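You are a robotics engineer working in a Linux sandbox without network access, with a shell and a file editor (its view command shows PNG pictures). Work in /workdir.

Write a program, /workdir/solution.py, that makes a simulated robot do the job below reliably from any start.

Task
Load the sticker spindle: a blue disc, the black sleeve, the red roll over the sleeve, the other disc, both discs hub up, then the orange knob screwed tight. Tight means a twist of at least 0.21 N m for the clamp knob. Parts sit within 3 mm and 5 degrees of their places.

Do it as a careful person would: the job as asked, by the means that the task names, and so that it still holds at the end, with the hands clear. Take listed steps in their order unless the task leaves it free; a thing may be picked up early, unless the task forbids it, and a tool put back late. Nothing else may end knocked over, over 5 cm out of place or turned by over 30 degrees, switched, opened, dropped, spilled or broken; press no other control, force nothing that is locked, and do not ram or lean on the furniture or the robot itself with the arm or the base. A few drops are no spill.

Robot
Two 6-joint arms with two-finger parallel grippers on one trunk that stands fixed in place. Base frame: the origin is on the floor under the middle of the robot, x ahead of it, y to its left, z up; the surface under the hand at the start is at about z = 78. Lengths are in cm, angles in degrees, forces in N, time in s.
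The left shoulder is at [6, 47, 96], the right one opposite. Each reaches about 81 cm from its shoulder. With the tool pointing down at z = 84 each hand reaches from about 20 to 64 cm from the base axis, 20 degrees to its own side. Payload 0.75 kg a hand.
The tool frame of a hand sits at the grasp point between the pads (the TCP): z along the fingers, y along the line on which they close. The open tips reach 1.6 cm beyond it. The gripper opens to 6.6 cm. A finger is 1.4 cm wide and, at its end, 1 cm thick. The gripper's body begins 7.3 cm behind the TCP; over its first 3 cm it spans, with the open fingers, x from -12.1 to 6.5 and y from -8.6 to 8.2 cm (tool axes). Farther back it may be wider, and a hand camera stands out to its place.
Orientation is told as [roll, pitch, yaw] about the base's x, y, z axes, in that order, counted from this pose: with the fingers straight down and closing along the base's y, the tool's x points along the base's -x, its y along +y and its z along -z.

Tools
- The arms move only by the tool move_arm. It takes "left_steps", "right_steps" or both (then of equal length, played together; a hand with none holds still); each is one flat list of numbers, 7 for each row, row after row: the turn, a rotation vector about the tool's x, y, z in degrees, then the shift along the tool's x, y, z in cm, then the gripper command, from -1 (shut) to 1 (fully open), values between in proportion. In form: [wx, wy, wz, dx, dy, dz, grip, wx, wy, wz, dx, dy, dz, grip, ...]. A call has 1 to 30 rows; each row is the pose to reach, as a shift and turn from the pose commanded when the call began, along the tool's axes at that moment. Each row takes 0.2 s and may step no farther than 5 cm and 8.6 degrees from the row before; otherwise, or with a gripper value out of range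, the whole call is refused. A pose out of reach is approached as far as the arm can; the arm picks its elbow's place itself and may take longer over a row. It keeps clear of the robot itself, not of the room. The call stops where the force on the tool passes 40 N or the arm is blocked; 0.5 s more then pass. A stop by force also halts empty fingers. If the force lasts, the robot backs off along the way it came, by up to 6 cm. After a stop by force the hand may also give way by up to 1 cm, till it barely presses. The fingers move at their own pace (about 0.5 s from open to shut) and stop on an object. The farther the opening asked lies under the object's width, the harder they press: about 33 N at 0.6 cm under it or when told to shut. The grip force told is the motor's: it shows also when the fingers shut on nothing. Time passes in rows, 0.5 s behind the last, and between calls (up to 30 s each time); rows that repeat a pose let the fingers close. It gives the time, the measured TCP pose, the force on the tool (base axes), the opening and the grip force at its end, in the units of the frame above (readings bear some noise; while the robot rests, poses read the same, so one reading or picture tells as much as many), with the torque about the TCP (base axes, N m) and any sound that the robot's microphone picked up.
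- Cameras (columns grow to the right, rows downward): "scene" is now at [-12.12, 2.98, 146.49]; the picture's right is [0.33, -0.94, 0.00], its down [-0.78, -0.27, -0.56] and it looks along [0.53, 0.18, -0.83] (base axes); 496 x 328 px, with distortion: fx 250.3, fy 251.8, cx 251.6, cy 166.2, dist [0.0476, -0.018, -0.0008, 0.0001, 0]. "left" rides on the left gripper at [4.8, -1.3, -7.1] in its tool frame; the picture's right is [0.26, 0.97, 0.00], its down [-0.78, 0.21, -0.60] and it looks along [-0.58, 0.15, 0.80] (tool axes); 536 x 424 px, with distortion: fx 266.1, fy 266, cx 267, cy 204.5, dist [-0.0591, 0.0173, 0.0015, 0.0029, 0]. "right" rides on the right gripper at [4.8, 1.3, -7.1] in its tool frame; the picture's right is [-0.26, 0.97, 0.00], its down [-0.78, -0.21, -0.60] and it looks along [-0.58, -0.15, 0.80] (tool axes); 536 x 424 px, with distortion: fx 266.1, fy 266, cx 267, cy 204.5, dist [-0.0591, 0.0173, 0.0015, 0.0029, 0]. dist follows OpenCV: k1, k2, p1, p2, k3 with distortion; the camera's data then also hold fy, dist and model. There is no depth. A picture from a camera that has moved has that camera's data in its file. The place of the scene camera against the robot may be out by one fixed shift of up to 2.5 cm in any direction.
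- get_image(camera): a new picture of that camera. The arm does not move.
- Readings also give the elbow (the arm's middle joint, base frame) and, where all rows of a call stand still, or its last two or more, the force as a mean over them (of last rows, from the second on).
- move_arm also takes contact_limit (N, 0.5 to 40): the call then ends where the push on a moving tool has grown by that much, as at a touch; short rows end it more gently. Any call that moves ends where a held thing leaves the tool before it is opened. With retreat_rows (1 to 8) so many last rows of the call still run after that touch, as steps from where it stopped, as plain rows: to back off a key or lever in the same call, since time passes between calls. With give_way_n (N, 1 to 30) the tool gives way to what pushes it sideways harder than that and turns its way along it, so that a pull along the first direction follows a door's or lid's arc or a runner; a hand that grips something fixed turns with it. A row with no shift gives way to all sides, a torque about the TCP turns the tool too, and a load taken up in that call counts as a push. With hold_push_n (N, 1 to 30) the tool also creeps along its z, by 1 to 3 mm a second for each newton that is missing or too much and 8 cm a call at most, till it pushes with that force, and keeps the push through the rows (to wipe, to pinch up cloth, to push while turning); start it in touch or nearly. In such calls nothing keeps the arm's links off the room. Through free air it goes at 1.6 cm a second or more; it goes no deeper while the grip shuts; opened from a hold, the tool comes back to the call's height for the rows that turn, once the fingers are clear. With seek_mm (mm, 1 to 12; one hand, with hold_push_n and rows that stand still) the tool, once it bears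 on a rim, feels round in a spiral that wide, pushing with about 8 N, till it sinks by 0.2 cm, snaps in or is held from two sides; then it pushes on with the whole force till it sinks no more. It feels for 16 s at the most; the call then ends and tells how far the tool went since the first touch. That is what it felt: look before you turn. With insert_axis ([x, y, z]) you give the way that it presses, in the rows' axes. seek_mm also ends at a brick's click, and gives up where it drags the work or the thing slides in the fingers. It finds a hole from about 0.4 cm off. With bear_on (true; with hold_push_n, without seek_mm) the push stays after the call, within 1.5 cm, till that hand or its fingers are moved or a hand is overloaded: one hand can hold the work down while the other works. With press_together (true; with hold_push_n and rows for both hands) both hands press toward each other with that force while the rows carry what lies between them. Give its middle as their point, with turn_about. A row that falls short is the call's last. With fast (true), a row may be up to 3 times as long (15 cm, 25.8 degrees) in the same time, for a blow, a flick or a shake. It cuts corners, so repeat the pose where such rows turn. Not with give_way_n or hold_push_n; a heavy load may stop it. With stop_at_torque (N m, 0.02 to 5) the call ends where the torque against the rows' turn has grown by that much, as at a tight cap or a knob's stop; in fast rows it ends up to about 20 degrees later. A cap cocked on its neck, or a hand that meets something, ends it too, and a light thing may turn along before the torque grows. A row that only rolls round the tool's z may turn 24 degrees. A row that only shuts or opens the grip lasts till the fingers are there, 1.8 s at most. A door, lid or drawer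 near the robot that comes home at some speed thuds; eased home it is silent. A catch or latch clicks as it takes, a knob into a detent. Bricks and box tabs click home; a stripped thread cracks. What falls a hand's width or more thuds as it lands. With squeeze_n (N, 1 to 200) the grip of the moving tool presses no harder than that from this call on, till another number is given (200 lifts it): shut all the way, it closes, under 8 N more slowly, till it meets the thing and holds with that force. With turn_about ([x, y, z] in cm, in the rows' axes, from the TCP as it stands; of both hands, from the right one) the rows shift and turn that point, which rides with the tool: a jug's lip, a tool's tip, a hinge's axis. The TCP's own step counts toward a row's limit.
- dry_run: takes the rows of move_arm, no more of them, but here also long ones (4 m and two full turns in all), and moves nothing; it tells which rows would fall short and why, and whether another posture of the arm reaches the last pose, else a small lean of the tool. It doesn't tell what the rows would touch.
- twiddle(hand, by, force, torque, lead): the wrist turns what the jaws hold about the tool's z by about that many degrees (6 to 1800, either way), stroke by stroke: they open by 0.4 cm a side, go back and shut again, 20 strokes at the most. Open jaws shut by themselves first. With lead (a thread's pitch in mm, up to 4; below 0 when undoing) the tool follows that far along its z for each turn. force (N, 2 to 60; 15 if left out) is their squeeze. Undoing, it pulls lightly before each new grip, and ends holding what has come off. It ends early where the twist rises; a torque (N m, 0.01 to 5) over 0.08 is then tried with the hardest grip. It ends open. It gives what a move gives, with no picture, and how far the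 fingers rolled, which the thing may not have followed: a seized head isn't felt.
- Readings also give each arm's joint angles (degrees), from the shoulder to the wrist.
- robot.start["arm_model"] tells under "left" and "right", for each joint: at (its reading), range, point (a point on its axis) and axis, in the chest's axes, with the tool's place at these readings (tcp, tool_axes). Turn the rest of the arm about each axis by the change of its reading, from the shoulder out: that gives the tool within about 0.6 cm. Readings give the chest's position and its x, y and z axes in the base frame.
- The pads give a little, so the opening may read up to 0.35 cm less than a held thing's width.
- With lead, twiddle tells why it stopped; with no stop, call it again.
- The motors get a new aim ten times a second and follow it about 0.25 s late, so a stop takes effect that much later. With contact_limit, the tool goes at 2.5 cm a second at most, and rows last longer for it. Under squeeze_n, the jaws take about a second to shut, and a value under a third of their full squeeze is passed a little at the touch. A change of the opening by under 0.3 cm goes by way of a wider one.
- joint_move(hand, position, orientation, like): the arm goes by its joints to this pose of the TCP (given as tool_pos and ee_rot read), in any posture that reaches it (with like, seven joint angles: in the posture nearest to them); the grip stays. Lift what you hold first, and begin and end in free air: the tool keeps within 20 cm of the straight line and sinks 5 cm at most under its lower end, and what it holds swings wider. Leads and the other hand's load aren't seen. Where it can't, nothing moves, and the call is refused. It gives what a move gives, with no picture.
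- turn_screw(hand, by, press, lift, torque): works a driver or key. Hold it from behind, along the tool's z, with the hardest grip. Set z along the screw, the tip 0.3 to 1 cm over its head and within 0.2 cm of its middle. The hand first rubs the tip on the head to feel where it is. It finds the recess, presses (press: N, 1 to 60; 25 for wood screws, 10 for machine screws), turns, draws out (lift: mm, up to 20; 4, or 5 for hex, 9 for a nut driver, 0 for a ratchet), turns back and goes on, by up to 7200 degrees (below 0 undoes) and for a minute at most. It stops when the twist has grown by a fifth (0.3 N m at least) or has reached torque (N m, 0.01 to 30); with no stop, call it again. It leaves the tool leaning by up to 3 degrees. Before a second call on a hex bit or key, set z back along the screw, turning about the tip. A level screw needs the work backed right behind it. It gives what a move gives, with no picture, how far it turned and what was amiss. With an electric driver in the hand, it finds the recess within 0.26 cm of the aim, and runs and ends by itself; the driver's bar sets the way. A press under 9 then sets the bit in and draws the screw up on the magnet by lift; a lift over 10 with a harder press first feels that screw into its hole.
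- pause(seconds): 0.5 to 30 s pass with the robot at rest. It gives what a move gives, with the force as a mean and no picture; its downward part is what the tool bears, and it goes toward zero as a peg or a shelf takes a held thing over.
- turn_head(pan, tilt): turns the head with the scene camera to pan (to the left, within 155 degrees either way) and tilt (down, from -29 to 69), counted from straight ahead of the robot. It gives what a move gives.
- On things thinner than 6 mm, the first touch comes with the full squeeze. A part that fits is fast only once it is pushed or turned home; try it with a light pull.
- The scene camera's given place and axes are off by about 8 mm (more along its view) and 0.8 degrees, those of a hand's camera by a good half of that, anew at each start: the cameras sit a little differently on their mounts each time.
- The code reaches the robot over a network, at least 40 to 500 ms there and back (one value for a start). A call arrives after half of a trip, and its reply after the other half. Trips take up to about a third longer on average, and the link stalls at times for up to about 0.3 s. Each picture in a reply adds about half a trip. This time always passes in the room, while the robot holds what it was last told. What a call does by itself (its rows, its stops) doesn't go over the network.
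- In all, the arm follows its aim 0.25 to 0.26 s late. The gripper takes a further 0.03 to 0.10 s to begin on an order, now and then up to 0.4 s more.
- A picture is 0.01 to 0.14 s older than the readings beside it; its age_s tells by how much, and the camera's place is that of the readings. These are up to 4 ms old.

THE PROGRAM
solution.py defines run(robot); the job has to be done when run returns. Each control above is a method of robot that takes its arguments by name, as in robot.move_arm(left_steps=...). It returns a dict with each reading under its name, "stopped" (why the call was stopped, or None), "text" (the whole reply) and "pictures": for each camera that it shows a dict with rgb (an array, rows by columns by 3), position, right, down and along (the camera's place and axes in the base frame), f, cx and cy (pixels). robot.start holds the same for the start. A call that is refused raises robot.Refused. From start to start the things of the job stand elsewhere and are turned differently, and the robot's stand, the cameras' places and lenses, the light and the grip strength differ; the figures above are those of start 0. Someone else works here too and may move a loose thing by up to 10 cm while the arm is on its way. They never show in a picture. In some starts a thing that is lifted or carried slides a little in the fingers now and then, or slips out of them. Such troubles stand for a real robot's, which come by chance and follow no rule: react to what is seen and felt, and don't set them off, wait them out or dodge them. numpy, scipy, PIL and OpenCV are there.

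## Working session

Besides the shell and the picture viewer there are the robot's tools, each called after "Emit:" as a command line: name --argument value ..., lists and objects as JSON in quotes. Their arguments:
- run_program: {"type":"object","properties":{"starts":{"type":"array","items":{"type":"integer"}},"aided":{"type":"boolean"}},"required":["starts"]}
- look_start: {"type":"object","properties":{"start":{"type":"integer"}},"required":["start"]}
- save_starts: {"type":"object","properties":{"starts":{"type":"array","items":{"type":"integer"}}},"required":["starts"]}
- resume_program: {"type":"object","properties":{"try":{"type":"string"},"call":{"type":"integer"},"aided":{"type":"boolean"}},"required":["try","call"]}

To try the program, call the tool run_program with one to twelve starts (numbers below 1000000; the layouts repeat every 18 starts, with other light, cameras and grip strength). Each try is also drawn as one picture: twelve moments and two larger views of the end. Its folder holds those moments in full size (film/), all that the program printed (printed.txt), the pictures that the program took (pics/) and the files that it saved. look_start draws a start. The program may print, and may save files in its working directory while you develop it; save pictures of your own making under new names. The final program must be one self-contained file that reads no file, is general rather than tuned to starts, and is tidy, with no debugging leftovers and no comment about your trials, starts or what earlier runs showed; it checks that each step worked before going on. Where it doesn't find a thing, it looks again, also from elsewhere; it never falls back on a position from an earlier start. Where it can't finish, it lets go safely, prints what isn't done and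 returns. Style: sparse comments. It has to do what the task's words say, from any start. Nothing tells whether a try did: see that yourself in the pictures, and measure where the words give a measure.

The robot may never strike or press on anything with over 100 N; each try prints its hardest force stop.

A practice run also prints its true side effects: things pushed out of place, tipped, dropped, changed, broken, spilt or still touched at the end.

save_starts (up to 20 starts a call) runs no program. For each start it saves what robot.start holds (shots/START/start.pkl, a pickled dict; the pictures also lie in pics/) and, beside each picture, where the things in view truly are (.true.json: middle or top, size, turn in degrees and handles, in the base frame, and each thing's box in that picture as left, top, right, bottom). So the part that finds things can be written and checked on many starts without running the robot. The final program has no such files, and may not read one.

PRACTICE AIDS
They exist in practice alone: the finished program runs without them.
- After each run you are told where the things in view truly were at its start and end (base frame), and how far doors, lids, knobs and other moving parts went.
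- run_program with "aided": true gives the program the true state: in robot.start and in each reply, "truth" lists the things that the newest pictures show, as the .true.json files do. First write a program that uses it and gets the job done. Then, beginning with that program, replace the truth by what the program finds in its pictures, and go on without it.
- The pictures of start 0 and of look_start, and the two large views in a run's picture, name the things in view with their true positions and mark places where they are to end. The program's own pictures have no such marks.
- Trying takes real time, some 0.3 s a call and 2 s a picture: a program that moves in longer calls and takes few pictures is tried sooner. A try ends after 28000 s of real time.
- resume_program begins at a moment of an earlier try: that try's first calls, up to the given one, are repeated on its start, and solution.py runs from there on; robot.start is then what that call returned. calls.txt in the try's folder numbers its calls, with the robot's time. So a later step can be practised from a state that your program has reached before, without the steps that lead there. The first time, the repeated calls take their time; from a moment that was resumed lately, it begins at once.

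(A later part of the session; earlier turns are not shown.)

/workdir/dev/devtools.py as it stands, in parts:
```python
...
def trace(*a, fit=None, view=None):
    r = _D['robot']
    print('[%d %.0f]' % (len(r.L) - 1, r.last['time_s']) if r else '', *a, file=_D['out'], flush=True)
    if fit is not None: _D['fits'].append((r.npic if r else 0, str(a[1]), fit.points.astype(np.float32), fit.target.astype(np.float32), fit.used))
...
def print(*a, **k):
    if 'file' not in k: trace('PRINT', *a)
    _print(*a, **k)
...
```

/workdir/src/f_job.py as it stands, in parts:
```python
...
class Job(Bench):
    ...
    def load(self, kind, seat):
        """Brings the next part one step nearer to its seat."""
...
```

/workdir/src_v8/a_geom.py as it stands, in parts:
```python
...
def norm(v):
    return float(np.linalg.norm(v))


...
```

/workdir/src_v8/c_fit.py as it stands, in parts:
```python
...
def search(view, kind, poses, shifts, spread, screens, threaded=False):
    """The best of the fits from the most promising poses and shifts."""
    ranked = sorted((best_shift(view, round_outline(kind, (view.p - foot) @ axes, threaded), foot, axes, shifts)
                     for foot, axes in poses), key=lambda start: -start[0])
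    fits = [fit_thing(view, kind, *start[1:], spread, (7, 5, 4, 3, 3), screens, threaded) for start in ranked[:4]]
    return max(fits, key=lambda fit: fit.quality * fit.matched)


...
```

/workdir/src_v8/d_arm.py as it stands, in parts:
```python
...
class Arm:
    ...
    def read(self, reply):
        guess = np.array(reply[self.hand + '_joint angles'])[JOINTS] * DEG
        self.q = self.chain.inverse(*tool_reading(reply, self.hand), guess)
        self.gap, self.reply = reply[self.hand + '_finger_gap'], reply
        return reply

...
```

Emit:
run_program --starts '[149,150,151,152,153,154,155,156,157,158,159,160]'

```text
start 149: the program ran to its end; ended at 436 s after 235 calls; force stops 0; side effects: none; picture: runs/048_start149/film.png
truly, at the start (base frame, cm): guide disc middle [26.7, -9.3, 78.9], turned -38.0 degrees; core sleeve middle [44.4, -27.2, 80.2], turned 21.0 degrees; sticker roll middle [30.3, -24.3, 80.8], turned 146.0 degrees; guide disc middle [32.2, 15.1, 78.9], turned -163.0 degrees; clamp knob middle [45.5, -13.4, 78.9], turned -155.0 degrees; parcel scale tare button middle [52.6, -30.0, 84.4], slid to -0.0 (shut 0.0, open 0.2)
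truly, at the end (base frame, cm): guide disc middle [37.2, -12.6, 80.3], turned -67.0 degrees; core sleeve middle [37.2, -12.5, 83.4], turned 29.0 degrees; sticker roll middle [37.2, -12.6, 82.6], turned 149.0 degrees; guide disc middle [37.1, -12.5, 86.5], turned -178.0 degrees; clamp knob middle [37.2, -12.5, 88.3], turned 77.0 degrees; parcel scale tare button middle [52.6, -30.0, 84.4], slid to -0.0 (shut 0.0, open 0.2)
truly, parts that move: parcel scale tare button slides from 0 (shut) to 2 (open) mm: -0 at the start, -0 to -0 on the way, -0 at the end; feed key slides from 0 (shut) to 3 (open) mm: -0 at the start, -0 to -0 on the way, -0 at the end
The spindle is loaded and the knob is tight.

start 150: the program ran to its end; ended at 376 s after 257 calls; force stops 0; side effects: none; picture: runs/048_start150/film.png
truly, at the start (base frame, cm): guide disc middle [30.6, 25.7, 78.9], turned 117.0 degrees; core sleeve middle [45.5, -7.1, 80.2], turned 64.0 degrees; sticker roll middle [37.4, 0.9, 80.8], turned -75.0 degrees; guide disc middle [44.9, 25.3, 78.9], turned 13.0 degrees; clamp knob middle [29.1, 3.4, 78.9], turned -104.0 degrees; parcel scale tare button middle [52.6, -5.0, 84.4], slid to -0.0 (shut 0.0, open 0.2); parcel scale middle [64.5, 1.0, 97.0], turned -90.0 degrees; rubber stamp middle [61.0, -26.0, 90.9], turned -80.0 degrees
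truly, at the end (base frame, cm): guide disc middle [37.2, 12.5, 80.3], turned 118.0 degrees; sticker roll middle [37.2, 12.7, 82.6], turned -60.0 degrees; guide disc middle [37.2, 12.5, 86.5], turned 0.0 degrees; clamp knob middle [37.2, 12.5, 88.3], turned -113.0 degrees; rubber stamp middle [61.0, -26.0, 90.9], turned -80.0 degrees
truly, parts that move: parcel scale tare button slides from 0 (shut) to 2 (open) mm: -0 at the start, -0 to -0 on the way, -0 at the end; mode dial turns from -40 (shut) to 40 (open) degrees: -40 at the start, -40 to -40 on the way, -40 at the end; undo key slides from 0 (shut) to 3 (open) mm: -0 at the start, -0 to -0 on the way, -0 at the end; feed key slides from 0 (shut) to 3 (open) mm: -0 at the start, -0 to -0 on the way, -0 at the end
The spindle is loaded and the knob is tight.

start 151: the program ran to its end; ended at 361 s after 249 calls; force stops 0; side effects: none; picture: runs/048_start151/film.png
truly, at the start (base frame, cm): guide disc middle [34.9, 5.0, 78.9], turned 94.0 degrees; core sleeve middle [34.1, -6.7, 80.2], turned -99.0 degrees; sticker roll middle [39.0, -24.3, 80.8], turned -37.0 degrees; guide disc middle [50.5, 10.1, 78.9], turned -58.0 degrees; clamp knob middle [50.2, -9.4, 78.9], turned 38.0 degrees; parcel scale tare button middle [57.6, -25.0, 84.4], slid to -0.0 (shut 0.0, open 0.2)
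truly, at the end (base frame, cm): guide disc middle [42.2, -7.4, 80.3], turned 84.0 degrees; sticker roll middle [42.3, -7.4, 82.6], turned -27.0 degrees; guide disc middle [42.2, -7.5, 86.5], turned -73.0 degrees; clamp knob middle [42.2, -7.5, 88.3], turned -90.0 degrees; parcel scale tare button middle [57.6, -25.0, 84.4], slid to -0.0 (shut 0.0, open 0.2)
truly, parts that move: parcel scale tare button slides from 0 (shut) to 2 (open) mm: -0 at the start, -0 to -0 on the way, -0 at the end; feed key slides from 0 (shut) to 3 (open) mm: -0 at the start, -0 to -0 on the way, -0 at the end; mode dial turns from -40 (shut) to 40 (open) degrees: -40 at the start, -40 to -40 on the way, -40 at the end; undo key slides from 0 (shut) to 3 (open) mm: -0 at the start, -0 to -0 on the way, -0 at the end; print key slides from 0 (shut) to 3 (open) mm: -0 at the start, -0 to -0 on the way, -0 at the end
The spindle is loaded and the knob is tight.

start 152: the program ran to its end; ended at 388 s after 240 calls; force stops 0; side effects: none; picture: runs/048_start152/film.png
truly, at the start (base frame, cm): guide disc middle [36.4, 13.2, 78.9], turned -159.0 degrees; core sleeve middle [48.6, -3.5, 80.2], turned 93.0 degrees; sticker roll middle [49.4, -20.9, 80.8], turned -94.0 degrees; guide disc middle [49.3, 7.0, 78.9], turned -127.0 degrees; clamp knob middle [36.3, -2.9, 78.9], turned -52.0 degrees; parcel scale tare button middle [57.6, -25.0, 84.4], slid to -0.0 (shut 0.0, open 0.2)
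truly, at the end (base frame, cm): guide disc middle [42.2, -7.5, 86.5], turned -163.0 degrees; sticker roll middle [42.3, -7.6, 82.6], turned -79.0 degrees; guide disc middle [42.3, -7.5, 80.3], turned -140.0 degrees; clamp knob middle [42.2, -7.5, 88.3], turned 2.0 degrees; parcel scale tare button middle [57.6, -25.0, 84.4], slid to -0.0 (shut 0.0, open 0.2)
truly, parts that move: parcel scale tare button slides from 0 (shut) to 2 (open) mm: -0 at the start, -0 to -0 on the way, -0 at the end; mode dial turns from -40 (shut) to 40 (open) degrees: -40 at the start, -40 to -40 on the way, -40 at the end; feed key slides from 0 (shut) to 3 (open) mm: -0 at the start, -0 to -0 on the way, -0 at the end; undo key slides from 0 (shut) to 3 (open) mm: -0 at the start, -0 to -0 on the way, -0 at the end
The spindle is loaded and the knob is tight.

start 153: the program ran to its end; ended at 359 s after 236 calls; force stops 0; side effects: none; picture: runs/048_start153/film.png
truly, at the start (base frame, cm): guide disc middle [42.5, 18.4, 78.9], turned 27.0 degrees; core sleeve middle [39.9, -2.8, 80.2], turned 101.0 degrees; sticker roll middle [53.1, -4.8, 80.8], turned -95.0 degrees; guide disc middle [56.7, 20.0, 78.9], turned -5.0 degrees; clamp knob middle [38.8, -12.9, 78.9], turned 73.0 degrees; parcel scale tare button middle [62.6, -10.0, 84.4], slid to -0.0 (shut 0.0, open 0.2)
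truly, at the end (base frame, cm): guide disc middle [47.2, 7.5, 80.3], turned 12.0 degrees; sticker roll middle [47.3, 7.5, 82.6], turned -95.0 degrees; guide disc middle [47.2, 7.5, 86.5], turned -20.0 degrees; clamp knob middle [47.2, 7.5, 88.3], turned 65.0 degrees
truly, parts that move: parcel scale tare button slides from 0 (shut) to 2 (open) mm: -0 at the start, -0 to -0 on the way, -0 at the end; mode dial turns from -40 (shut) to 40 (open) degrees: -40 at the start, -40 to -40 on the way, -40 at the end; undo key slides from 0 (shut) to 3 (open) mm: -0 at the start, -0 to -0 on the way, -0 at the end; feed key slides from 0 (shut) to 3 (open) mm: -0 at the start, -0 to -0 on the way, -0 at the end; print key slides from 0 (shut) to 3 (open) mm: -0 at the start, -0 to -0 on the way, -0 at the end
The spindle is loaded and the knob is tight.

start 154: the program ran to its end; ended at 344 s after 231 calls; force stops 0; side effects: none; picture: runs/048_start154/film.png
truly, at the start (base frame, cm): guide disc middle [28.9, -4.4, 78.9], turned -10.0 degrees; core sleeve middle [45.3, -8.3, 80.2], turned 178.0 degrees; sticker roll middle [53.3, -5.4, 80.8], turned -26.0 degrees; guide disc middle [34.9, 13.1, 78.9], turned 91.0 degrees; clamp knob middle [31.7, -21.3, 78.9], turned -68.0 degrees; parcel scale tare button middle [52.6, -30.0, 84.4], slid to -0.0 (shut 0.0, open 0.2); parcel scale middle [64.5, -24.0, 97.0], turned -90.0 degrees; rubber stamp middle [61.0, -51.0, 90.9], turned -80.0 degrees
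truly, at the end (base frame, cm): guide disc middle [37.2, -12.5, 80.3], turned -25.0 degrees; core sleeve middle [37.2, -12.5, 83.4], turned -174.0 degrees; sticker roll middle [37.1, -12.6, 82.6], turned -29.0 degrees; guide disc middle [37.2, -12.6, 86.5], turned 76.0 degrees; clamp knob middle [37.2, -12.5, 88.3], turned -152.0 degrees; parcel scale tare button middle [52.6, -30.0, 84.4], slid to -0.0 (shut 0.0, open 0.2)
truly, parts that move: parcel scale tare button slides from 0 (shut) to 2 (open) mm: -0 at the start, -0 to -0 on the way, -0 at the end; feed key slides from 0 (shut) to 3 (open) mm: -0 at the start, -0 to -0 on the way, -0 at the end; mode dial turns from -40 (shut) to 40 (open) degrees: -40 at the start, -40 to -40 on the way, -40 at the end; undo key slides from 0 (shut) to 3 (open) mm: -0 at the start, -0 to -0 on the way, -0 at the end; printer lid turns from 0 (shut) to 105 (open) degrees: -0 at the start, -0 to -0 on the way, -0 at the end; print key slides from 0 (shut) to 3 (open) mm: -0 at the start, -0 to -0 on the way, -0 at the end
The spindle is loaded and the knob is tight.

start 155: the program ran to its end; ended at 403 s after 244 calls; force stops 0; side effects: none; picture: runs/048_start155/film.png
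truly, at the start (base frame, cm): guide disc middle [36.5, 16.4, 78.9], turned 154.0 degrees; core sleeve middle [51.2, 11.4, 80.2], turned 165.0 degrees; sticker roll middle [44.5, -8.3, 80.8], turned 27.0 degrees; guide disc middle [43.1, 30.2, 78.9], turned -163.0 degrees; clamp knob middle [36.7, -9.8, 78.9], turned -151.0 degrees; parcel scale tare button middle [57.6, -15.0, 84.4], slid to -0.0 (shut 0.0, open 0.2)
truly, at the end (base frame, cm): guide disc middle [42.2, 2.6, 80.3], turned 155.0 degrees; sticker roll middle [42.2, 2.5, 82.6], turned 44.0 degrees; guide disc middle [42.2, 2.4, 86.5], turned -178.0 degrees; clamp knob middle [42.2, 2.5, 88.3], turned -162.0 degrees
truly, parts that move: parcel scale tare button slides from 0 (shut) to 2 (open) mm: -0 at the start, -0 to -0 on the way, -0 at the end; mode dial turns from -40 (shut) to 40 (open) degrees: -40 at the start, -40 to -40 on the way, -40 at the end; feed key slides from 0 (shut) to 3 (open) mm: -0 at the start, -0 to -0 on the way, -0 at the end; undo key slides from 0 (shut) to 3 (open) mm: -0 at the start, -0 to -0 on the way, -0 at the end
The spindle is loaded and the knob is tight.

start 156: the program ran to its end; ended at 405 s after 249 calls; force stops 0; side effects: none; picture: runs/048_start156/film.png
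truly, at the start (base frame, cm): guide disc middle [38.8, 20.9, 78.9], turned -160.0 degrees; core sleeve middle [32.8, 2.7, 80.2], turned -179.0 degrees; sticker roll middle [38.3, 9.0, 80.8], turned -6.0 degrees; guide disc middle [50.5, 13.0, 78.9], turned -1.0 degrees; clamp knob middle [46.2, -22.5, 78.9], turned -42.0 degrees; parcel scale tare button middle [57.6, -20.0, 84.4], slid to -0.0 (shut 0.0, open 0.2)
truly, at the end (base frame, cm): guide disc middle [42.2, -2.5, 86.5], turned -174.0 degrees; sticker roll middle [42.2, -2.6, 82.6], turned -17.0 degrees; guide disc middle [42.2, -2.5, 80.3], turned -31.0 degrees; clamp knob middle [42.2, -2.5, 88.3], turned -113.0 degrees; parcel scale tare button middle [57.6, -20.0, 84.4], slid to -0.0 (shut 0.0, open 0.2)
truly, parts that move: parcel scale tare button slides from 0 (shut) to 2 (open) mm: -0 at the start, -0 to -0 on the way, -0 at the end; mode dial turns from -40 (shut) to 40 (open) degrees: -40 at the start, -40 to -40 on the way, -40 at the end; feed key slides from 0 (shut) to 3 (open) mm: -0 at the start, -0 to -0 on the way, -0 at the end; undo key slides from 0 (shut) to 3 (open) mm: -0 at the start, -0 to -0 on the way, -0 at the end; print key slides from 0 (shut) to 3 (open) mm: -0 at the start, -0 to -0 on the way, -0 at the end
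The spindle is loaded and the knob is tight.

start 157: the program ran to its end; ended at 416 s after 236 calls; force stops 0; side effects: none; picture: runs/048_start157/film.png
truly, at the start (base frame, cm): guide disc middle [34.3, 21.5, 78.9], turned -132.0 degrees; core sleeve middle [30.7, 12.1, 80.2], turned 87.0 degrees; sticker roll middle [34.3, -9.8, 80.8], turned -117.0 degrees; guide disc middle [47.4, 16.7, 78.9], turned 21.0 degrees; clamp knob middle [27.3, -5.5, 78.9], turned -99.0 degrees; parcel scale tare button middle [52.6, -15.0, 84.4], slid to -0.0 (shut 0.0, open 0.2); parcel scale middle [64.5, -9.0, 97.0], turned -90.0 degrees; rubber stamp middle [61.0, -36.0, 90.9], turned -80.0 degrees
truly, at the end (base frame, cm): guide disc middle [37.2, 2.5, 86.5], turned -146.0 degrees; sticker roll middle [37.3, 2.5, 82.6], turned -117.0 degrees; guide disc middle [37.2, 2.4, 80.3], turned -9.0 degrees; clamp knob middle [37.2, 2.5, 88.3], turned -149.0 degrees; parcel scale tare button middle [52.6, -15.0, 84.4], slid to -0.0 (shut 0.0, open 0.2); rubber stamp middle [61.0, -36.0, 90.9], turned -80.0 degrees
truly, parts that move: parcel scale tare button slides from 0 (shut) to 2 (open) mm: -0 at the start, -0 to -0 on the way, -0 at the end; mode dial turns from -40 (shut) to 40 (open) degrees: -40 at the start, -40 to -40 on the way, -40 at the end; feed key slides from 0 (shut) to 3 (open) mm: -0 at the start, -0 to -0 on the way, -0 at the end; undo key slides from 0 (shut) to 3 (open) mm: -0 at the start, -0 to -0 on the way, -0 at the end; print key slides from 0 (shut) to 3 (open) mm: -0 at the start, -0 to -0 on the way, -0 at the end
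The spindle is loaded and the knob is tight.

start 158: the program ran to its end; ended at 433 s after 275 calls; force stops 0; side effects: none; picture: runs/048_start158/film.png
truly, at the start (base frame, cm): guide disc middle [46.2, 22.7, 78.9], turned 69.0 degrees; core sleeve middle [37.1, 22.9, 80.2], turned 141.0 degrees; sticker roll middle [53.3, -4.8, 80.8], turned 79.0 degrees; guide disc middle [56.1, 35.3, 78.9], turned -164.0 degrees; clamp knob middle [56.1, 21.6, 78.9], turned 145.0 degrees; parcel scale tare button middle [62.6, -5.0, 84.4], slid to -0.0 (shut 0.0, open 0.2)
truly, at the end (base frame, cm): guide disc middle [47.2, 12.6, 80.3], turned 54.0 degrees; sticker roll middle [47.2, 12.7, 82.6], turned 72.0 degrees; guide disc middle [47.2, 12.5, 86.5], turned 174.0 degrees; clamp knob middle [47.2, 12.5, 88.3], turned 41.0 degrees
truly, parts that move: parcel scale tare button slides from 0 (shut) to 2 (open) mm: -0 at the start, -0 to -0 on the way, -0 at the end; undo key slides from 0 (shut) to 3 (open) mm: -0 at the start, -0 to -0 on the way, -0 at the end; mode dial turns from -40 (shut) to 40 (open) degrees: -40 at the start, -40 to -40 on the way, -40 at the end; print key slides from 0 (shut) to 3 (open) mm: -0 at the start, -0 to -0 on the way, -0 at the end; terminal power switch turns from -12 (shut) to 12 (open) degrees: 12 at the start, 12 to 12 on the way, 12 at the end; feed key slides from 0 (shut) to 3 (open) mm: -0 at the start, -0 to -0 on the way, -0 at the end
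Trying again: the roll left the hand
The spindle is loaded and the knob is tight.

start 159: the program ran to its end; ended at 442 s after 247 calls; force stops 0; side effects: none; picture: runs/048_start159/film.png
truly, at the start (base frame, cm): guide disc middle [43.1, 27.8, 78.9], turned -95.0 degrees; core sleeve middle [38.2, -13.3, 80.2], turned 68.0 degrees; sticker roll middle [47.9, -11.5, 80.8], turned -105.0 degrees; guide disc middle [46.3, 16.3, 78.9], turned -103.0 degrees; clamp knob middle [37.5, -18.8, 78.9], turned 159.0 degrees; parcel scale tare button middle [57.6, -15.0, 84.4], slid to -0.0 (shut 0.0, open 0.2)
truly, at the end (base frame, cm): guide disc middle [42.2, 2.5, 86.5], turned -115.0 degrees; sticker roll middle [42.3, 2.5, 82.6], turned -86.0 degrees; guide disc middle [42.3, 2.5, 80.3], turned -117.0 degrees; clamp knob middle [42.2, 2.5, 88.3], turned 132.0 degrees
truly, parts that move: parcel scale tare button slides from 0 (shut) to 2 (open) mm: -0 at the start, -0 to -0 on the way, -0 at the end
The spindle is loaded and the knob is tight.

start 160: the program ran to its end; ended at 418 s after 267 calls; force stops 0; side effects: none; picture: runs/048_start160/film.png
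truly, at the start (base frame, cm): guide disc middle [32.7, 8.3, 78.9], turned -170.0 degrees; core sleeve middle [28.1, -21.1, 80.2], turned -46.0 degrees; sticker roll middle [38.2, -19.1, 80.8], turned 179.0 degrees; guide disc middle [34.0, 25.0, 78.9], turned -129.0 degrees; clamp knob middle [43.8, -7.9, 78.9], turned -67.0 degrees; parcel scale tare button middle [52.6, -20.0, 84.4], slid to -0.0 (shut 0.0, open 0.2); rubber stamp middle [61.0, -41.0, 90.9], turned -80.0 degrees; parcel scale middle [64.5, -14.0, 97.0], turned -90.0 degrees; ink pad middle [63.0, -55.0, 87.8], turned -90.0 degrees
truly, at the end (base frame, cm): guide disc middle [37.3, -2.5, 80.3], turned -166.0 degrees; sticker roll middle [37.4, -2.5, 82.6], turned -166.0 degrees; guide disc middle [37.2, -2.5, 86.5], turned -146.0 degrees; clamp knob middle [37.2, -2.5, 88.3], turned 122.0 degrees; parcel scale tare button middle [52.6, -20.0, 84.4], slid to -0.0 (shut 0.0, open 0.2); rubber stamp middle [61.0, -41.0, 90.9], turned -80.0 degrees
truly, parts that move: parcel scale tare button slides from 0 (shut) to 2 (open) mm: -0 at the start, -0 to -0 on the way, -0 at the end; feed key slides from 0 (shut) to 3 (open) mm: -0 at the start, -0 to -0 on the way, -0 at the end
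The spindle is loaded and the knob is tight.
```

```bash
cd /workdir && cat > /tmp/rollslip.py <<'E'
import glob,re,numpy as np,pickle
from multiprocessing import Pool
np.set_printoptions(precision=2,suppress=True,linewidth=200)
pat=r'\[(\d+) \d+\] in hand (\w+) q (\S+) cover \S+ \[(.*?)\] \[(.*?)\] \[(.*?)\] gap (\S+)'
def one(f):
    T=open(f).read().split('\n'); out=[]; lean=None; L=None
    for i,l in enumerate(T):
        if 'dropped for the test' in l: break
        if 'route roll' in l:
            m=re.search(r'(left|right) \[\s*(\S+)\s+(\S+)',l); hand,lean,yaw=m[1],float(m[2]),float(m[3])
        m=re.match(pat,l)
        if m and m[2]=='roll' and float(m[7])>6.3 and lean is not None:
            nxt=[]
            for x in T[i+1:]:
                if 'route' in x: break
                nxt.append(x)
            slip=any('left the' in x for x in nxt)
            slide=max([np.linalg.norm(np.array(n[5].split(),float)) for n in map(lambda x:re.match(pat,x),nxt) if n and n[2]=='roll']+[0])
            try:
                if L is None: L=pickle.load(open(f.replace('trace.txt','log.pkl'),'rb'))
                o=L[int(m[1])+1][2]; gap,force=o[hand+'_finger_gap'],o[hand+'_grasp_force']
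            except Exception: gap=force=0
            run=f.split('/')[1]; st=int(run.split('start')[1])
            out.append((slip,lean,run,st%18,hand,np.array(m[4].split(),float),gap,force,slide))
    return out
fs=sorted(glob.glob('runs/01[7-9]*/trace.txt')+glob.glob('runs/02[0-9]*/trace.txt')+glob.glob('runs/0[34]*/trace.txt'))
with Pool(4) as p: R=[r for x in p.map(one,fs) for r in x]
print(len(R))
for r in R:
    if r[0] or r[8]>.3: print(*r[:8],'%.2f'%r[8])
for lean in sorted({r[1] for r in R}):
    s=[r for r in R if r[1]==lean]; print('lean',lean,len(s),'slips',sum(r[0] for r in s),'force',np.percentile([r[7] for r in s],[0,50,100]))
print('lean>=24'); 
for r in R:
    if r[1]>=24: print(*r[:8],'%.2f'%r[8])
E
python /tmp/rollslip.py; grep -l "left the\|way up" runs/02[78]*/printed.txt runs/03[67]*/printed.txt runs/048*/printed.txt
```

```text
126
False 0.0 020_start70 16 right [ 0.18 -0.02  4.01] 0 0 0.56
True 0.0 020_start71 17 left [0.16 0.06 4.01] 0 0 0.01
False 18.0 023_start11 11 right [1.34 0.01 4.36] 5.43 20.9 0.38
False 12.0 023_start13 13 right [1.15 0.05 4.22] 5.53 32.8 0.31
False 0.0 024_start77 5 right [0.36 0.1  4.4 ] 5.41 32.8 0.43
True 0.0 024_start78 6 left [0.35 0.03 4.18] 5.39 26.2 2.69
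False 6.0 024_start78 6 left [0.83 0.01 4.49] 5.4 25.9 0.35
False 36.0 024_start81 9 right [ 2.23 -0.    3.71] 5.45 23.5 0.31
False 18.0 024_start82 10 right [ 1.31 -0.06  4.08] 5.41 33.3 0.88
False 18.0 024_start83 11 right [1.44 0.02 4.22] 5.42 28.5 0.34
True 36.0 024_start86 14 left [ 2.35 -0.01  3.71] 5.51 33.2 0.02
True 24.0 025_start74 2 left [ 1.54 -0.03  3.94] 5.38 32.7 0.06
False 0.0 025_start75 3 right [0.21 0.06 4.11] 5.39 32.2 0.36
True 12.0 026_start13 13 right [ 0.91 -0.06  4.13] 5.56 33.0 1.40
False 12.0 026_start13 13 right [ 0.91 -0.04  4.1 ] 5.41 32.8 0.72
True 36.0 026_start14 14 left [2.76 0.06 3.95] 5.48 31.2 0.00
True 36.0 026_start14 14 left [2.31 0.14 3.79] 5.42 31.9 0.05
False 36.0 026_start14 14 left [ 2.37 -0.02  4.07] 5.49 32.2 0.31
False 24.0 029_start2 2 left [1.82 0.15 4.27] 5.39 32.7 0.35
True 0.0 029_start3 3 right [0.28 0.12 4.13] 5.38 33.0 0.40
True 0.0 029_start3 3 right [0.33 0.   4.47] 5.35 33.1 0.07
False 0.0 029_start7 7 right [0.25 0.01 4.2 ] 5.48 28.4 0.61
False 0.0 031_start1 1 right [0.15 0.03 4.1 ] 5.52 32.0 0.40
False 18.0 031_start12 12 left [1.27 0.02 4.14] 5.48 20.8 0.33
True 12.0 031_start13 13 right [1.02 0.06 4.48] 5.5 33.0 0.04
False 18.0 032_start11 11 right [1.32 0.1  3.97] 5.43 21.2 0.37
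True 18.0 033_start28 10 right [ 1.48 -0.02  4.35] 5.44 24.8 0.00
False 0.0 035_start43 7 right [0.25 0.04 4.2 ] 5.49 31.0 0.35
False 18.0 047_start11 11 right [ 1.33 -0.    3.98] 5.42 21.4 0.35
False 12.0 047_start13 13 right [0.88 0.03 4.13] 5.36 32.8 0.53
True 6.0 047_start143 17 left [0.57 0.12 4.07] 5.56 33.0 0.04
False 0.0 047_start78 6 left [0.37 0.09 4.  ] 5.39 25.8 0.37
True 36.0 047_start86 14 left [2.15 0.02 3.68] 5.5 32.9 0.00
True 18.0 047_start86 14 right [1.46 0.08 4.17] 5.46 32.5 0.00
False 18.0 047_start86 14 right [1.41 0.1  4.27] 5.37 33.6 0.34
lean -123.0 9 slips 0 force [ 0.   0.  32.9]
lean 0.0 53 slips 4 force [ 0.  32.1 33.3]
lean 6.0 5 slips 1 force [25.9 32.7 33.5]
lean 12.0 7 slips 2 force [ 0.  32.8 33. ]
lean 18.0 32 slips 2 force [ 0.   23.85 33.6 ]
lean 24.0 8 slips 1 force [32.6  32.75 33.3 ]
lean 36.0 12 slips 4 force [ 0.   31.25 33.2 ]
lean>=24
False 36.0 020_start63 9 right [2.29 0.03 4.03] 0 0 0.18
False 36.0 020_start68 14 left [2.44 0.01 4.08] 0 0 0.04
False 24.0 024_start74 2 left [ 1.49 -0.05  4.17] 5.37 32.6 0.06
False 36.0 024_start81 9 right [ 2.23 -0.    3.71] 5.45 23.5 0.31
True 36.0 024_start86 14 left [ 2.35 -0.01  3.71] 5.51 33.2 0.02
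False 24.0 024_start86 14 left [1.81 0.13 4.03] 5.39 33.1 0.06
True 24.0 025_start74 2 left [ 1.54 -0.03  3.94] 5.38 32.7 0.06
False 24.0 025_start74 2 left [1.74 0.   4.21] 5.37 32.8 0.17
True 36.0 026_start14 14 left [2.76 0.06 3.95] 5.48 31.2 0.00
True 36.0 026_start14 14 left [2.31 0.14 3.79] 5.42 31.9 0.05
False 36.0 026_start14 14 left [ 2.37 -0.02  4.07] 5.49 32.2 0.31
False 24.0 029_start2 2 left [1.82 0.15 4.27] 5.39 32.7 0.35
False 36.0 029_start9 9 right [2.17 0.01 3.74] 5.43 23.8 0.15
False 36.0 031_start14 14 left [1.97 0.17 4.03] 5.48 31.3 0.07
False 24.0 031_start2 2 left [1.63 0.15 4.25] 5.36 33.3 0.05
False 36.0 031_start9 9 right [ 2.03 -0.06  3.77] 5.42 23.5 0.05
False 36.0 032_start14 14 left [ 2.05 -0.04  4.13] 5.49 32.0 0.28
False 24.0 033_start20 2 left [1.59 0.09 4.29] 5.36 32.6 0.03
False 24.0 033_start27 9 left [ 1.51 -0.12  4.13] 5.46 33.3 0.04
True 36.0 047_start86 14 left [2.15 0.02 3.68] 5.5 32.9 0.00
runs/027_start103/printed.txt
runs/036_start130/printed.txt
runs/048_start158/printed.txt
```

Emit:
run_program --starts '[161,162,163,164,165,166,167,168,169,170,171,172]'

```text
start 161: the program ran to its end; ended at 408 s after 242 calls; force stops 0; side effects: none; picture: runs/049_start161/film.png
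truly, at the start (base frame, cm): guide disc middle [30.4, 36.0, 78.9], turned 39.0 degrees; core sleeve middle [36.7, -5.6, 80.2], turned 167.0 degrees; sticker roll middle [43.5, 1.7, 80.8], turned 45.0 degrees; guide disc middle [43.2, 33.1, 78.9], turned -14.0 degrees; clamp knob middle [32.2, 3.1, 78.9], turned -10.0 degrees; parcel scale tare button middle [52.6, -5.0, 84.4], slid to -0.0 (shut 0.0, open 0.2); parcel scale middle [64.5, 1.0, 97.0], turned -90.0 degrees
truly, at the end (base frame, cm): guide disc middle [37.2, 12.5, 86.5], turned 4.0 degrees; sticker roll middle [37.3, 12.4, 82.6], turned 45.0 degrees; guide disc middle [37.2, 12.5, 80.3], turned -43.0 degrees; clamp knob middle [37.2, 12.5, 88.3], turned -73.0 degrees
truly, parts that move: parcel scale tare button slides from 0 (shut) to 2 (open) mm: -0 at the start, -0 to -0 on the way, -0 at the end; mode dial turns from -40 (shut) to 40 (open) degrees: -40 at the start, -40 to -40 on the way, -40 at the end; undo key slides from 0 (shut) to 3 (open) mm: -0 at the start, -0 to -0 on the way, -0 at the end; print key slides from 0 (shut) to 3 (open) mm: -0 at the start, -0 to -0 on the way, -0 at the end; feed key slides from 0 (shut) to 3 (open) mm: -0 at the start, -0 to -0 on the way, -0 at the end
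Trying again: a move stopped in row 19 (right hand): the arm was blocked; the commanded pose is now the measured one
The spindle is loaded and the knob is tight.

start 162: the program ran to its end; ended at 343 s after 232 calls; force stops 0; side effects: none; picture: runs/049_start162/film.png
truly, at the start (base frame, cm): guide disc middle [40.4, 24.9, 78.9], turned -178.0 degrees; core sleeve middle [47.8, -9.0, 80.2], turned 129.0 degrees; sticker roll middle [36.0, -14.3, 80.8], turned 6.0 degrees; guide disc middle [38.1, 13.0, 78.9], turned -90.0 degrees; clamp knob middle [32.7, 2.1, 78.9], turned 161.0 degrees; parcel scale tare button middle [57.6, -15.0, 84.4], slid to -0.0 (shut 0.0, open 0.2)
truly, at the end (base frame, cm): guide disc middle [42.2, 2.6, 86.5], turned 168.0 degrees; sticker roll middle [42.2, 2.5, 82.6], turned 20.0 degrees; guide disc middle [42.2, 2.5, 80.3], turned -91.0 degrees; clamp knob middle [42.2, 2.5, 88.3], turned 122.0 degrees
truly, parts that move: parcel scale tare button slides from 0 (shut) to 2 (open) mm: -0 at the start, -0 to -0 on the way, -0 at the end
The spindle is loaded and the knob is tight.

start 163: the program ran to its end; ended at 377 s after 238 calls; force stops 0; side effects: none; picture: runs/049_start163/film.png
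truly, at the start (base frame, cm): guide disc middle [38.3, 13.4, 78.9], turned 74.0 degrees; core sleeve middle [32.6, -15.4, 80.2], turned -51.0 degrees; sticker roll middle [47.1, -24.5, 80.8], turned -126.0 degrees; guide disc middle [51.5, 8.5, 78.9], turned -95.0 degrees; clamp knob middle [34.3, -10.1, 78.9], turned 71.0 degrees; parcel scale tare button middle [57.6, -25.0, 84.4], slid to -0.0 (shut 0.0, open 0.2); parcel scale middle [69.5, -19.0, 97.0], turned -90.0 degrees
truly, at the end (base frame, cm): guide disc middle [42.3, -7.5, 86.5], turned 73.0 degrees; sticker roll middle [42.2, -7.6, 82.6], turned -112.0 degrees; guide disc middle [42.2, -7.5, 80.3], turned -108.0 degrees; clamp knob middle [42.2, -7.5, 88.3], turned 63.0 degrees; parcel scale tare button middle [57.6, -25.0, 84.4], slid to -0.0 (shut 0.0, open 0.2)
truly, parts that move: parcel scale tare button slides from 0 (shut) to 2 (open) mm: -0 at the start, -0 to -0 on the way, -0 at the end; mode dial turns from -40 (shut) to 40 (open) degrees: -40 at the start, -40 to -40 on the way, -40 at the end; undo key slides from 0 (shut) to 3 (open) mm: -0 at the start, -0 to -0 on the way, -0 at the end; feed key slides from 0 (shut) to 3 (open) mm: -0 at the start, -0 to -0 on the way, -0 at the end; print key slides from 0 (shut) to 3 (open) mm: -0 at the start, -0 to -0 on the way, -0 at the end
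The spindle is loaded and the knob is tight.

start 164: the program ran to its end; ended at 436 s after 254 calls; force stops 0; side effects: none; picture: runs/049_start164/film.png
truly, at the start (base frame, cm): guide disc middle [37.2, 18.2, 78.9], turned 151.0 degrees; core sleeve middle [52.5, 16.6, 80.2], turned 74.0 degrees; sticker roll middle [42.9, -6.5, 80.8], turned 164.0 degrees; guide disc middle [54.5, 26.9, 78.9], turned -105.0 degrees; clamp knob middle [39.3, 3.4, 78.9], turned -65.0 degrees; parcel scale tare button middle [62.6, -10.0, 84.4], slid to -0.0 (shut 0.0, open 0.2)
truly, at the end (base frame, cm): guide disc middle [47.2, 7.6, 80.3], turned 154.0 degrees; sticker roll middle [47.1, 7.5, 82.6], turned 179.0 degrees; guide disc middle [47.2, 7.5, 86.5], turned -135.0 degrees; clamp knob middle [47.2, 7.5, 88.3], turned -94.0 degrees
truly, parts that move: parcel scale tare button slides from 0 (shut) to 2 (open) mm: -0 at the start, -0 to -0 on the way, -0 at the end; feed key slides from 0 (shut) to 3 (open) mm: -0 at the start, -0 to -0 on the way, -0 at the end; mode dial turns from -40 (shut) to 40 (open) degrees: -40 at the start, -40 to -40 on the way, -40 at the end; undo key slides from 0 (shut) to 3 (open) mm: -0 at the start, -0 to -0 on the way, -0 at the end; print key slides from 0 (shut) to 3 (open) mm: -0 at the start, -0 to -0 on the way, -0 at the end
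The spindle is loaded and the knob is tight.

start 165: the program ran to its end; ended at 391 s after 250 calls; force stops 0; side effects: none; picture: runs/049_start165/film.png
truly, at the start (base frame, cm): guide disc middle [34.1, 11.9, 78.9], turned -85.0 degrees; core sleeve middle [51.3, 7.3, 80.2], turned 89.0 degrees; sticker roll middle [35.0, -16.0, 80.8], turned -152.0 degrees; guide disc middle [46.5, 15.8, 78.9], turned -167.0 degrees; clamp knob middle [27.0, -6.6, 78.9], turned 104.0 degrees; parcel scale tare button middle [52.6, -20.0, 84.4], slid to -0.0 (shut 0.0, open 0.2)
truly, at the end (base frame, cm): guide disc middle [37.3, -2.5, 80.3], turned -101.0 degrees; sticker roll middle [37.2, -2.4, 82.6], turned -135.0 degrees; guide disc middle [37.2, -2.5, 86.5], turned 163.0 degrees; clamp knob middle [37.2, -2.5, 88.3], turned 53.0 degrees; parcel scale tare button middle [52.6, -20.0, 84.4], slid to -0.0 (shut 0.0, open 0.2)
truly, parts that move: parcel scale tare button slides from 0 (shut) to 2 (open) mm: -0 at the start, -0 to -0 on the way, -0 at the end; feed key slides from 0 (shut) to 3 (open) mm: -0 at the start, -0 to -0 on the way, -0 at the end; mode dial turns from -40 (shut) to 40 (open) degrees: -40 at the start, -40 to -40 on the way, -40 at the end; undo key slides from 0 (shut) to 3 (open) mm: -0 at the start, -0 to -0 on the way, -0 at the end; printer lid turns from 0 (shut) to 105 (open) degrees: -0 at the start, -0 to -0 on the way, -0 at the end; print key slides from 0 (shut) to 3 (open) mm: -0 at the start, -0 to -0 on the way, -0 at the end
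The spindle is loaded and the knob is tight.

start 166: the program ran to its end; ended at 404 s after 260 calls; force stops 0; side effects: none; picture: runs/049_start166/film.png
truly, at the start (base frame, cm): guide disc middle [39.8, 24.5, 78.9], turned -92.0 degrees; core sleeve middle [37.1, -13.0, 80.2], turned -135.0 degrees; sticker roll middle [28.3, -16.2, 80.8], turned -28.0 degrees; guide disc middle [40.1, 12.5, 78.9], turned 107.0 degrees; clamp knob middle [48.6, 4.7, 78.9], turned 121.0 degrees; parcel scale tare button middle [52.6, -20.0, 84.4], slid to -0.0 (shut 0.0, open 0.2)
truly, at the end (base frame, cm): guide disc middle [37.2, -2.5, 86.5], turned -123.0 degrees; sticker roll middle [37.3, -2.4, 82.6], turned -29.0 degrees; guide disc middle [37.2, -2.4, 80.3], turned 91.0 degrees; clamp knob middle [37.2, -2.5, 88.3], turned 114.0 degrees; parcel scale tare button middle [52.6, -20.0, 84.4], slid to -0.0 (shut 0.0, open 0.2); rubber stamp middle [61.0, -41.0, 90.9], turned -80.0 degrees
truly, parts that move: parcel scale tare button slides from 0 (shut) to 2 (open) mm: -0 at the start, -0 to -0 on the way, -0 at the end; undo key slides from 0 (shut) to 3 (open) mm: -0 at the start, -0 to -0 on the way, -0 at the end; print key slides from 0 (shut) to 3 (open) mm: -0 at the start, -0 to -0 on the way, -0 at the end; mode dial turns from -40 (shut) to 40 (open) degrees: -40 at the start, -40 to -40 on the way, -40 at the end; feed key slides from 0 (shut) to 3 (open) mm: -0 at the start, -0 to -0 on the way, -0 at the end
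Trying again: a lift stopped in row 6 (right hand): the held thing left the tool; the commanded pose is now the measured one
The spindle is loaded and the knob is tight.

start 167: the program ran to its end; ended at 424 s after 221 calls; force stops 0; side effects: none; picture: runs/049_start167/film.png
truly, at the start (base frame, cm): guide disc middle [26.7, -9.3, 78.9], turned -38.0 degrees; core sleeve middle [44.4, -27.2, 80.2], turned 21.0 degrees; sticker roll middle [30.3, -24.3, 80.8], turned 146.0 degrees; guide disc middle [32.2, 15.1, 78.9], turned -163.0 degrees; clamp knob middle [45.5, -13.4, 78.9], turned -155.0 degrees; parcel scale tare button middle [52.6, -30.0, 84.4], slid to -0.0 (shut 0.0, open 0.2)
truly, at the end (base frame, cm): guide disc middle [37.3, -12.5, 80.3], turned -67.0 degrees; core sleeve middle [37.3, -12.5, 83.4], turned 35.0 degrees; sticker roll middle [37.3, -12.6, 82.6], turned 146.0 degrees; guide disc middle [37.2, -12.5, 86.5], turned -179.0 degrees; clamp knob middle [37.2, -12.5, 88.3], turned 76.0 degrees; parcel scale tare button middle [52.6, -30.0, 84.4], slid to -0.0 (shut 0.0, open 0.2)
truly, parts that move: parcel scale tare button slides from 0 (shut) to 2 (open) mm: -0 at the start, -0 to -0 on the way, -0 at the end; feed key slides from 0 (shut) to 3 (open) mm: -0 at the start, -0 to -0 on the way, -0 at the end
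The spindle is loaded and the knob is tight.

start 168: the program ran to its end; ended at 432 s after 244 calls; force stops 0; side effects: none; picture: runs/049_start168/film.png
truly, at the start (base frame, cm): guide disc middle [30.6, 25.7, 78.9], turned 117.0 degrees; core sleeve middle [45.5, -7.1, 80.2], turned 64.0 degrees; sticker roll middle [37.4, 0.9, 80.8], turned -75.0 degrees; guide disc middle [44.9, 25.3, 78.9], turned 13.0 degrees; clamp knob middle [29.1, 3.4, 78.9], turned -104.0 degrees; parcel scale tare button middle [52.6, -5.0, 84.4], slid to -0.0 (shut 0.0, open 0.2); rubber stamp middle [61.0, -26.0, 90.9], turned -80.0 degrees; parcel scale middle [64.5, 1.0, 97.0], turned -90.0 degrees
truly, at the end (base frame, cm): guide disc middle [37.2, 12.5, 80.3], turned 120.0 degrees; sticker roll middle [37.1, 12.5, 82.6], turned -60.0 degrees; guide disc middle [37.2, 12.5, 86.5], turned -2.0 degrees; clamp knob middle [37.2, 12.5, 88.3], turned -139.0 degrees; rubber stamp middle [61.0, -26.0, 90.9], turned -80.0 degrees
truly, parts that move: parcel scale tare button slides from 0 (shut) to 2 (open) mm: -0 at the start, -0 to -0 on the way, -0 at the end; mode dial turns from -40 (shut) to 40 (open) degrees: -40 at the start, -40 to -40 on the way, -40 at the end; feed key slides from 0 (shut) to 3 (open) mm: -0 at the start, -0 to -0 on the way, -0 at the end; undo key slides from 0 (shut) to 3 (open) mm: -0 at the start, -0 to -0 on the way, -0 at the end
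The spindle is loaded and the knob is tight.

start 169: the program ran to its end; ended at 477 s after 271 calls; force stops 0; side effects: none; picture: runs/049_start169/film.png
truly, at the start (base frame, cm): guide disc middle [34.9, 5.0, 78.9], turned 94.0 degrees; core sleeve middle [34.1, -6.7, 80.2], turned -99.0 degrees; sticker roll middle [39.0, -24.3, 80.8], turned -37.0 degrees; guide disc middle [50.5, 10.1, 78.9], turned -58.0 degrees; clamp knob middle [50.2, -9.3, 78.9], turned 38.0 degrees; parcel scale tare button middle [57.6, -25.0, 84.4], slid to -0.0 (shut 0.0, open 0.2)
truly, at the end (base frame, cm): guide disc middle [42.2, -7.5, 80.3], turned 83.0 degrees; sticker roll middle [42.3, -7.4, 82.6], turned -23.0 degrees; guide disc middle [42.2, -7.5, 86.5], turned -74.0 degrees; clamp knob middle [42.2, -7.5, 88.3], turned -101.0 degrees; parcel scale tare button middle [57.6, -25.0, 84.4], slid to -0.0 (shut 0.0, open 0.2)
truly, parts that move: parcel scale tare button slides from 0 (shut) to 2 (open) mm: -0 at the start, -0 to -0 on the way, -0 at the end; mode dial turns from -40 (shut) to 40 (open) degrees: -40 at the start, -40 to -40 on the way, -40 at the end; undo key slides from 0 (shut) to 3 (open) mm: -0 at the start, -0 to -0 on the way, -0 at the end; feed key slides from 0 (shut) to 3 (open) mm: -0 at the start, -0 to -0 on the way, -0 at the end; print key slides from 0 (shut) to 3 (open) mm: -0 at the start, -0 to -0 on the way, -0 at the end
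The spindle is loaded and the knob is tight.

start 170: the program ran to its end; ended at 344 s after 227 calls; force stops 0; side effects: none; picture: runs/049_start170/film.png
truly, at the start (base frame, cm): guide disc middle [36.4, 13.2, 78.9], turned -159.0 degrees; core sleeve middle [48.6, -3.5, 80.2], turned 93.0 degrees; sticker roll middle [49.4, -20.9, 80.8], turned -94.0 degrees; guide disc middle [49.3, 7.0, 78.9], turned -127.0 degrees; clamp knob middle [36.3, -2.9, 78.9], turned -52.0 degrees; parcel scale tare button middle [57.6, -25.0, 84.4], slid to -0.0 (shut 0.0, open 0.2); parcel scale middle [69.5, -19.0, 97.0], turned -90.0 degrees
truly, at the end (base frame, cm): guide disc middle [42.2, -7.5, 86.5], turned -160.0 degrees; sticker roll middle [42.2, -7.5, 82.6], turned -60.0 degrees; guide disc middle [42.2, -7.5, 80.3], turned -138.0 degrees; clamp knob middle [42.2, -7.5, 88.3], turned -1.0 degrees; parcel scale tare button middle [57.6, -25.0, 84.4], slid to -0.0 (shut 0.0, open 0.2)
truly, parts that move: parcel scale tare button slides from 0 (shut) to 2 (open) mm: -0 at the start, -0 to -0 on the way, -0 at the end; mode dial turns from -40 (shut) to 40 (open) degrees: -40 at the start, -40 to -40 on the way, -40 at the end; feed key slides from 0 (shut) to 3 (open) mm: -0 at the start, -0 to -0 on the way, -0 at the end; undo key slides from 0 (shut) to 3 (open) mm: -0 at the start, -0 to -0 on the way, -0 at the end
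The spindle is loaded and the knob is tight.

start 171: the program ran to its end; ended at 331 s after 232 calls; force stops 0; side effects: none; picture: runs/049_start171/film.png
truly, at the start (base frame, cm): guide disc middle [42.5, 18.4, 78.9], turned 27.0 degrees; core sleeve middle [39.9, -2.8, 80.2], turned 101.0 degrees; sticker roll middle [53.1, -4.8, 80.8], turned -95.0 degrees; guide disc middle [56.7, 20.0, 78.9], turned -5.0 degrees; clamp knob middle [38.8, -12.9, 78.9], turned 73.0 degrees; parcel scale tare button middle [62.6, -10.0, 84.4], slid to -0.0 (shut 0.0, open 0.2)
truly, at the end (base frame, cm): guide disc middle [47.2, 7.5, 80.3], turned 27.0 degrees; sticker roll middle [47.2, 7.5, 82.6], turned -94.0 degrees; guide disc middle [47.2, 7.5, 86.5], turned -19.0 degrees; clamp knob middle [47.2, 7.5, 88.3], turned 68.0 degrees
truly, parts that move: parcel scale tare button slides from 0 (shut) to 2 (open) mm: -0 at the start, -0 to -0 on the way, -0 at the end; mode dial turns from -40 (shut) to 40 (open) degrees: -40 at the start, -40 to -40 on the way, -40 at the end; undo key slides from 0 (shut) to 3 (open) mm: -0 at the start, -0 to -0 on the way, -0 at the end; feed key slides from 0 (shut) to 3 (open) mm: -0 at the start, -0 to -0 on the way, -0 at the end; print key slides from 0 (shut) to 3 (open) mm: -0 at the start, -0 to -0 on the way, -0 at the end
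The spindle is loaded and the knob is tight.

start 172: the program ran to its end; ended at 326 s after 225 calls; force stops 0; side effects: none; picture: runs/049_start172/film.png
truly, at the start (base frame, cm): guide disc middle [28.9, -4.4, 78.9], turned -10.0 degrees; core sleeve middle [45.3, -8.3, 80.2], turned 178.0 degrees; sticker roll middle [53.3, -5.4, 80.8], turned -26.0 degrees; guide disc middle [34.9, 13.1, 78.9], turned 91.0 degrees; clamp knob middle [31.7, -21.3, 78.9], turned -68.0 degrees; parcel scale tare button middle [52.6, -30.0, 84.4], slid to -0.0 (shut 0.0, open 0.2); parcel scale middle [64.5, -24.0, 97.0], turned -90.0 degrees; rubber stamp middle [61.0, -51.0, 90.9], turned -80.0 degrees
truly, at the end (base frame, cm): guide disc middle [37.2, -12.5, 80.3], turned -28.0 degrees; core sleeve middle [37.2, -12.5, 83.4], turned -167.0 degrees; sticker roll middle [37.2, -12.5, 82.6], turned -30.0 degrees; guide disc middle [37.1, -12.5, 86.5], turned 81.0 degrees; clamp knob middle [37.2, -12.5, 88.3], turned -91.0 degrees; parcel scale tare button middle [52.6, -30.0, 84.4], slid to -0.0 (shut 0.0, open 0.2)
truly, parts that move: parcel scale tare button slides from 0 (shut) to 2 (open) mm: -0 at the start, -0 to -0 on the way, -0 at the end; feed key slides from 0 (shut) to 3 (open) mm: -0 at the start, -0 to -0 on the way, -0 at the end; mode dial turns from -40 (shut) to 40 (open) degrees: -40 at the start, -40 to -40 on the way, -40 at the end; undo key slides from 0 (shut) to 3 (open) mm: -0 at the start, -0 to -0 on the way, -0 at the end; printer lid turns from 0 (shut) to 105 (open) degrees: -0 at the start, -0 to -0 on the way, -0 at the end; print key slides from 0 (shut) to 3 (open) mm: -0 at the start, -0 to -0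 on the way, -0 at the end
The spindle is loaded and the knob is tight.
```

```bash
cd /workdir && cat /tmp/ends.py; echo ------; cat /tmp/sl.py; cmp solution.py dev/final_4.py && echo same
```

```text
import glob,json,sys,numpy as np
from PIL import Image, ImageDraw
runs=sorted(glob.glob('runs/027_*')+glob.glob('runs/028_*'))
W,H=268,212
im=Image.new('RGB',(W*6,H*4))
for k,r in enumerate(runs):
    f=[p for p in sorted(glob.glob(r+'/pics/*.png')) if 'scene' not in p][-1]
    p=Image.open(f).convert('RGB')
    a=np.asarray(p).astype(float)
    m=(a[...,2]>1.5*a[...,0])&(a[...,2]>70)
    ys,xs=np.nonzero(m); cx,cy=np.median(xs),np.median(ys)
    p=p.crop((int(cx-134),int(cy-126),int(cx+134),int(cy+86))).resize((W,H))
    ImageDraw.Draw(p).text((4,4),r[-3:],fill=(255,255,0))
    im.paste(p,(W*(k%6),H*(k//6)))
im.save('/tmp/ends.png')
------
import glob,json,sys,numpy as np, pickle
sys.dont_write_bytecode=True
sys.path.insert(0,'/workdir')
from PIL import Image, ImageDraw
import solution as S
runs=sorted(glob.glob('runs/027_*')+glob.glob('runs/028_*'))
W,H=268,212
im=Image.new('RGB',(W*6,H*4))
for k,r in enumerate(runs):
    fs=[p for p in sorted(glob.glob(r+'/pics/*.png')) if 'scene' not in p]
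    hits=[]
    for f in fs:
        d=json.load(open(f[:-4]+'.json')); d['rgb']=np.asarray(Image.open(f).convert('RGB'))
        v=S.View(d); red=v.colour('red')[40:200,180:400]>.5
        hits.append(red.sum())
    hits=np.array(hits); i=np.nonzero(hits>.45*hits.max())[0][-1]
    p=Image.open(fs[i+1]).convert('RGB').crop((110,0,430,253)).resize((W,H))
    ImageDraw.Draw(p).text((4,4),r[-3:]+' '+fs[i+1].split('/')[-1],fill=(255,255,0))
    im.paste(p,(W*(k%6),H*(k//6)))
im.save('/tmp/sl.png')
f=[p for p in sorted(glob.glob(runs[0]+'/pics/*.png')) if 'scene' not in p][-1]; print(f); Image.open(f).save('/tmp/e101.png')
same
```

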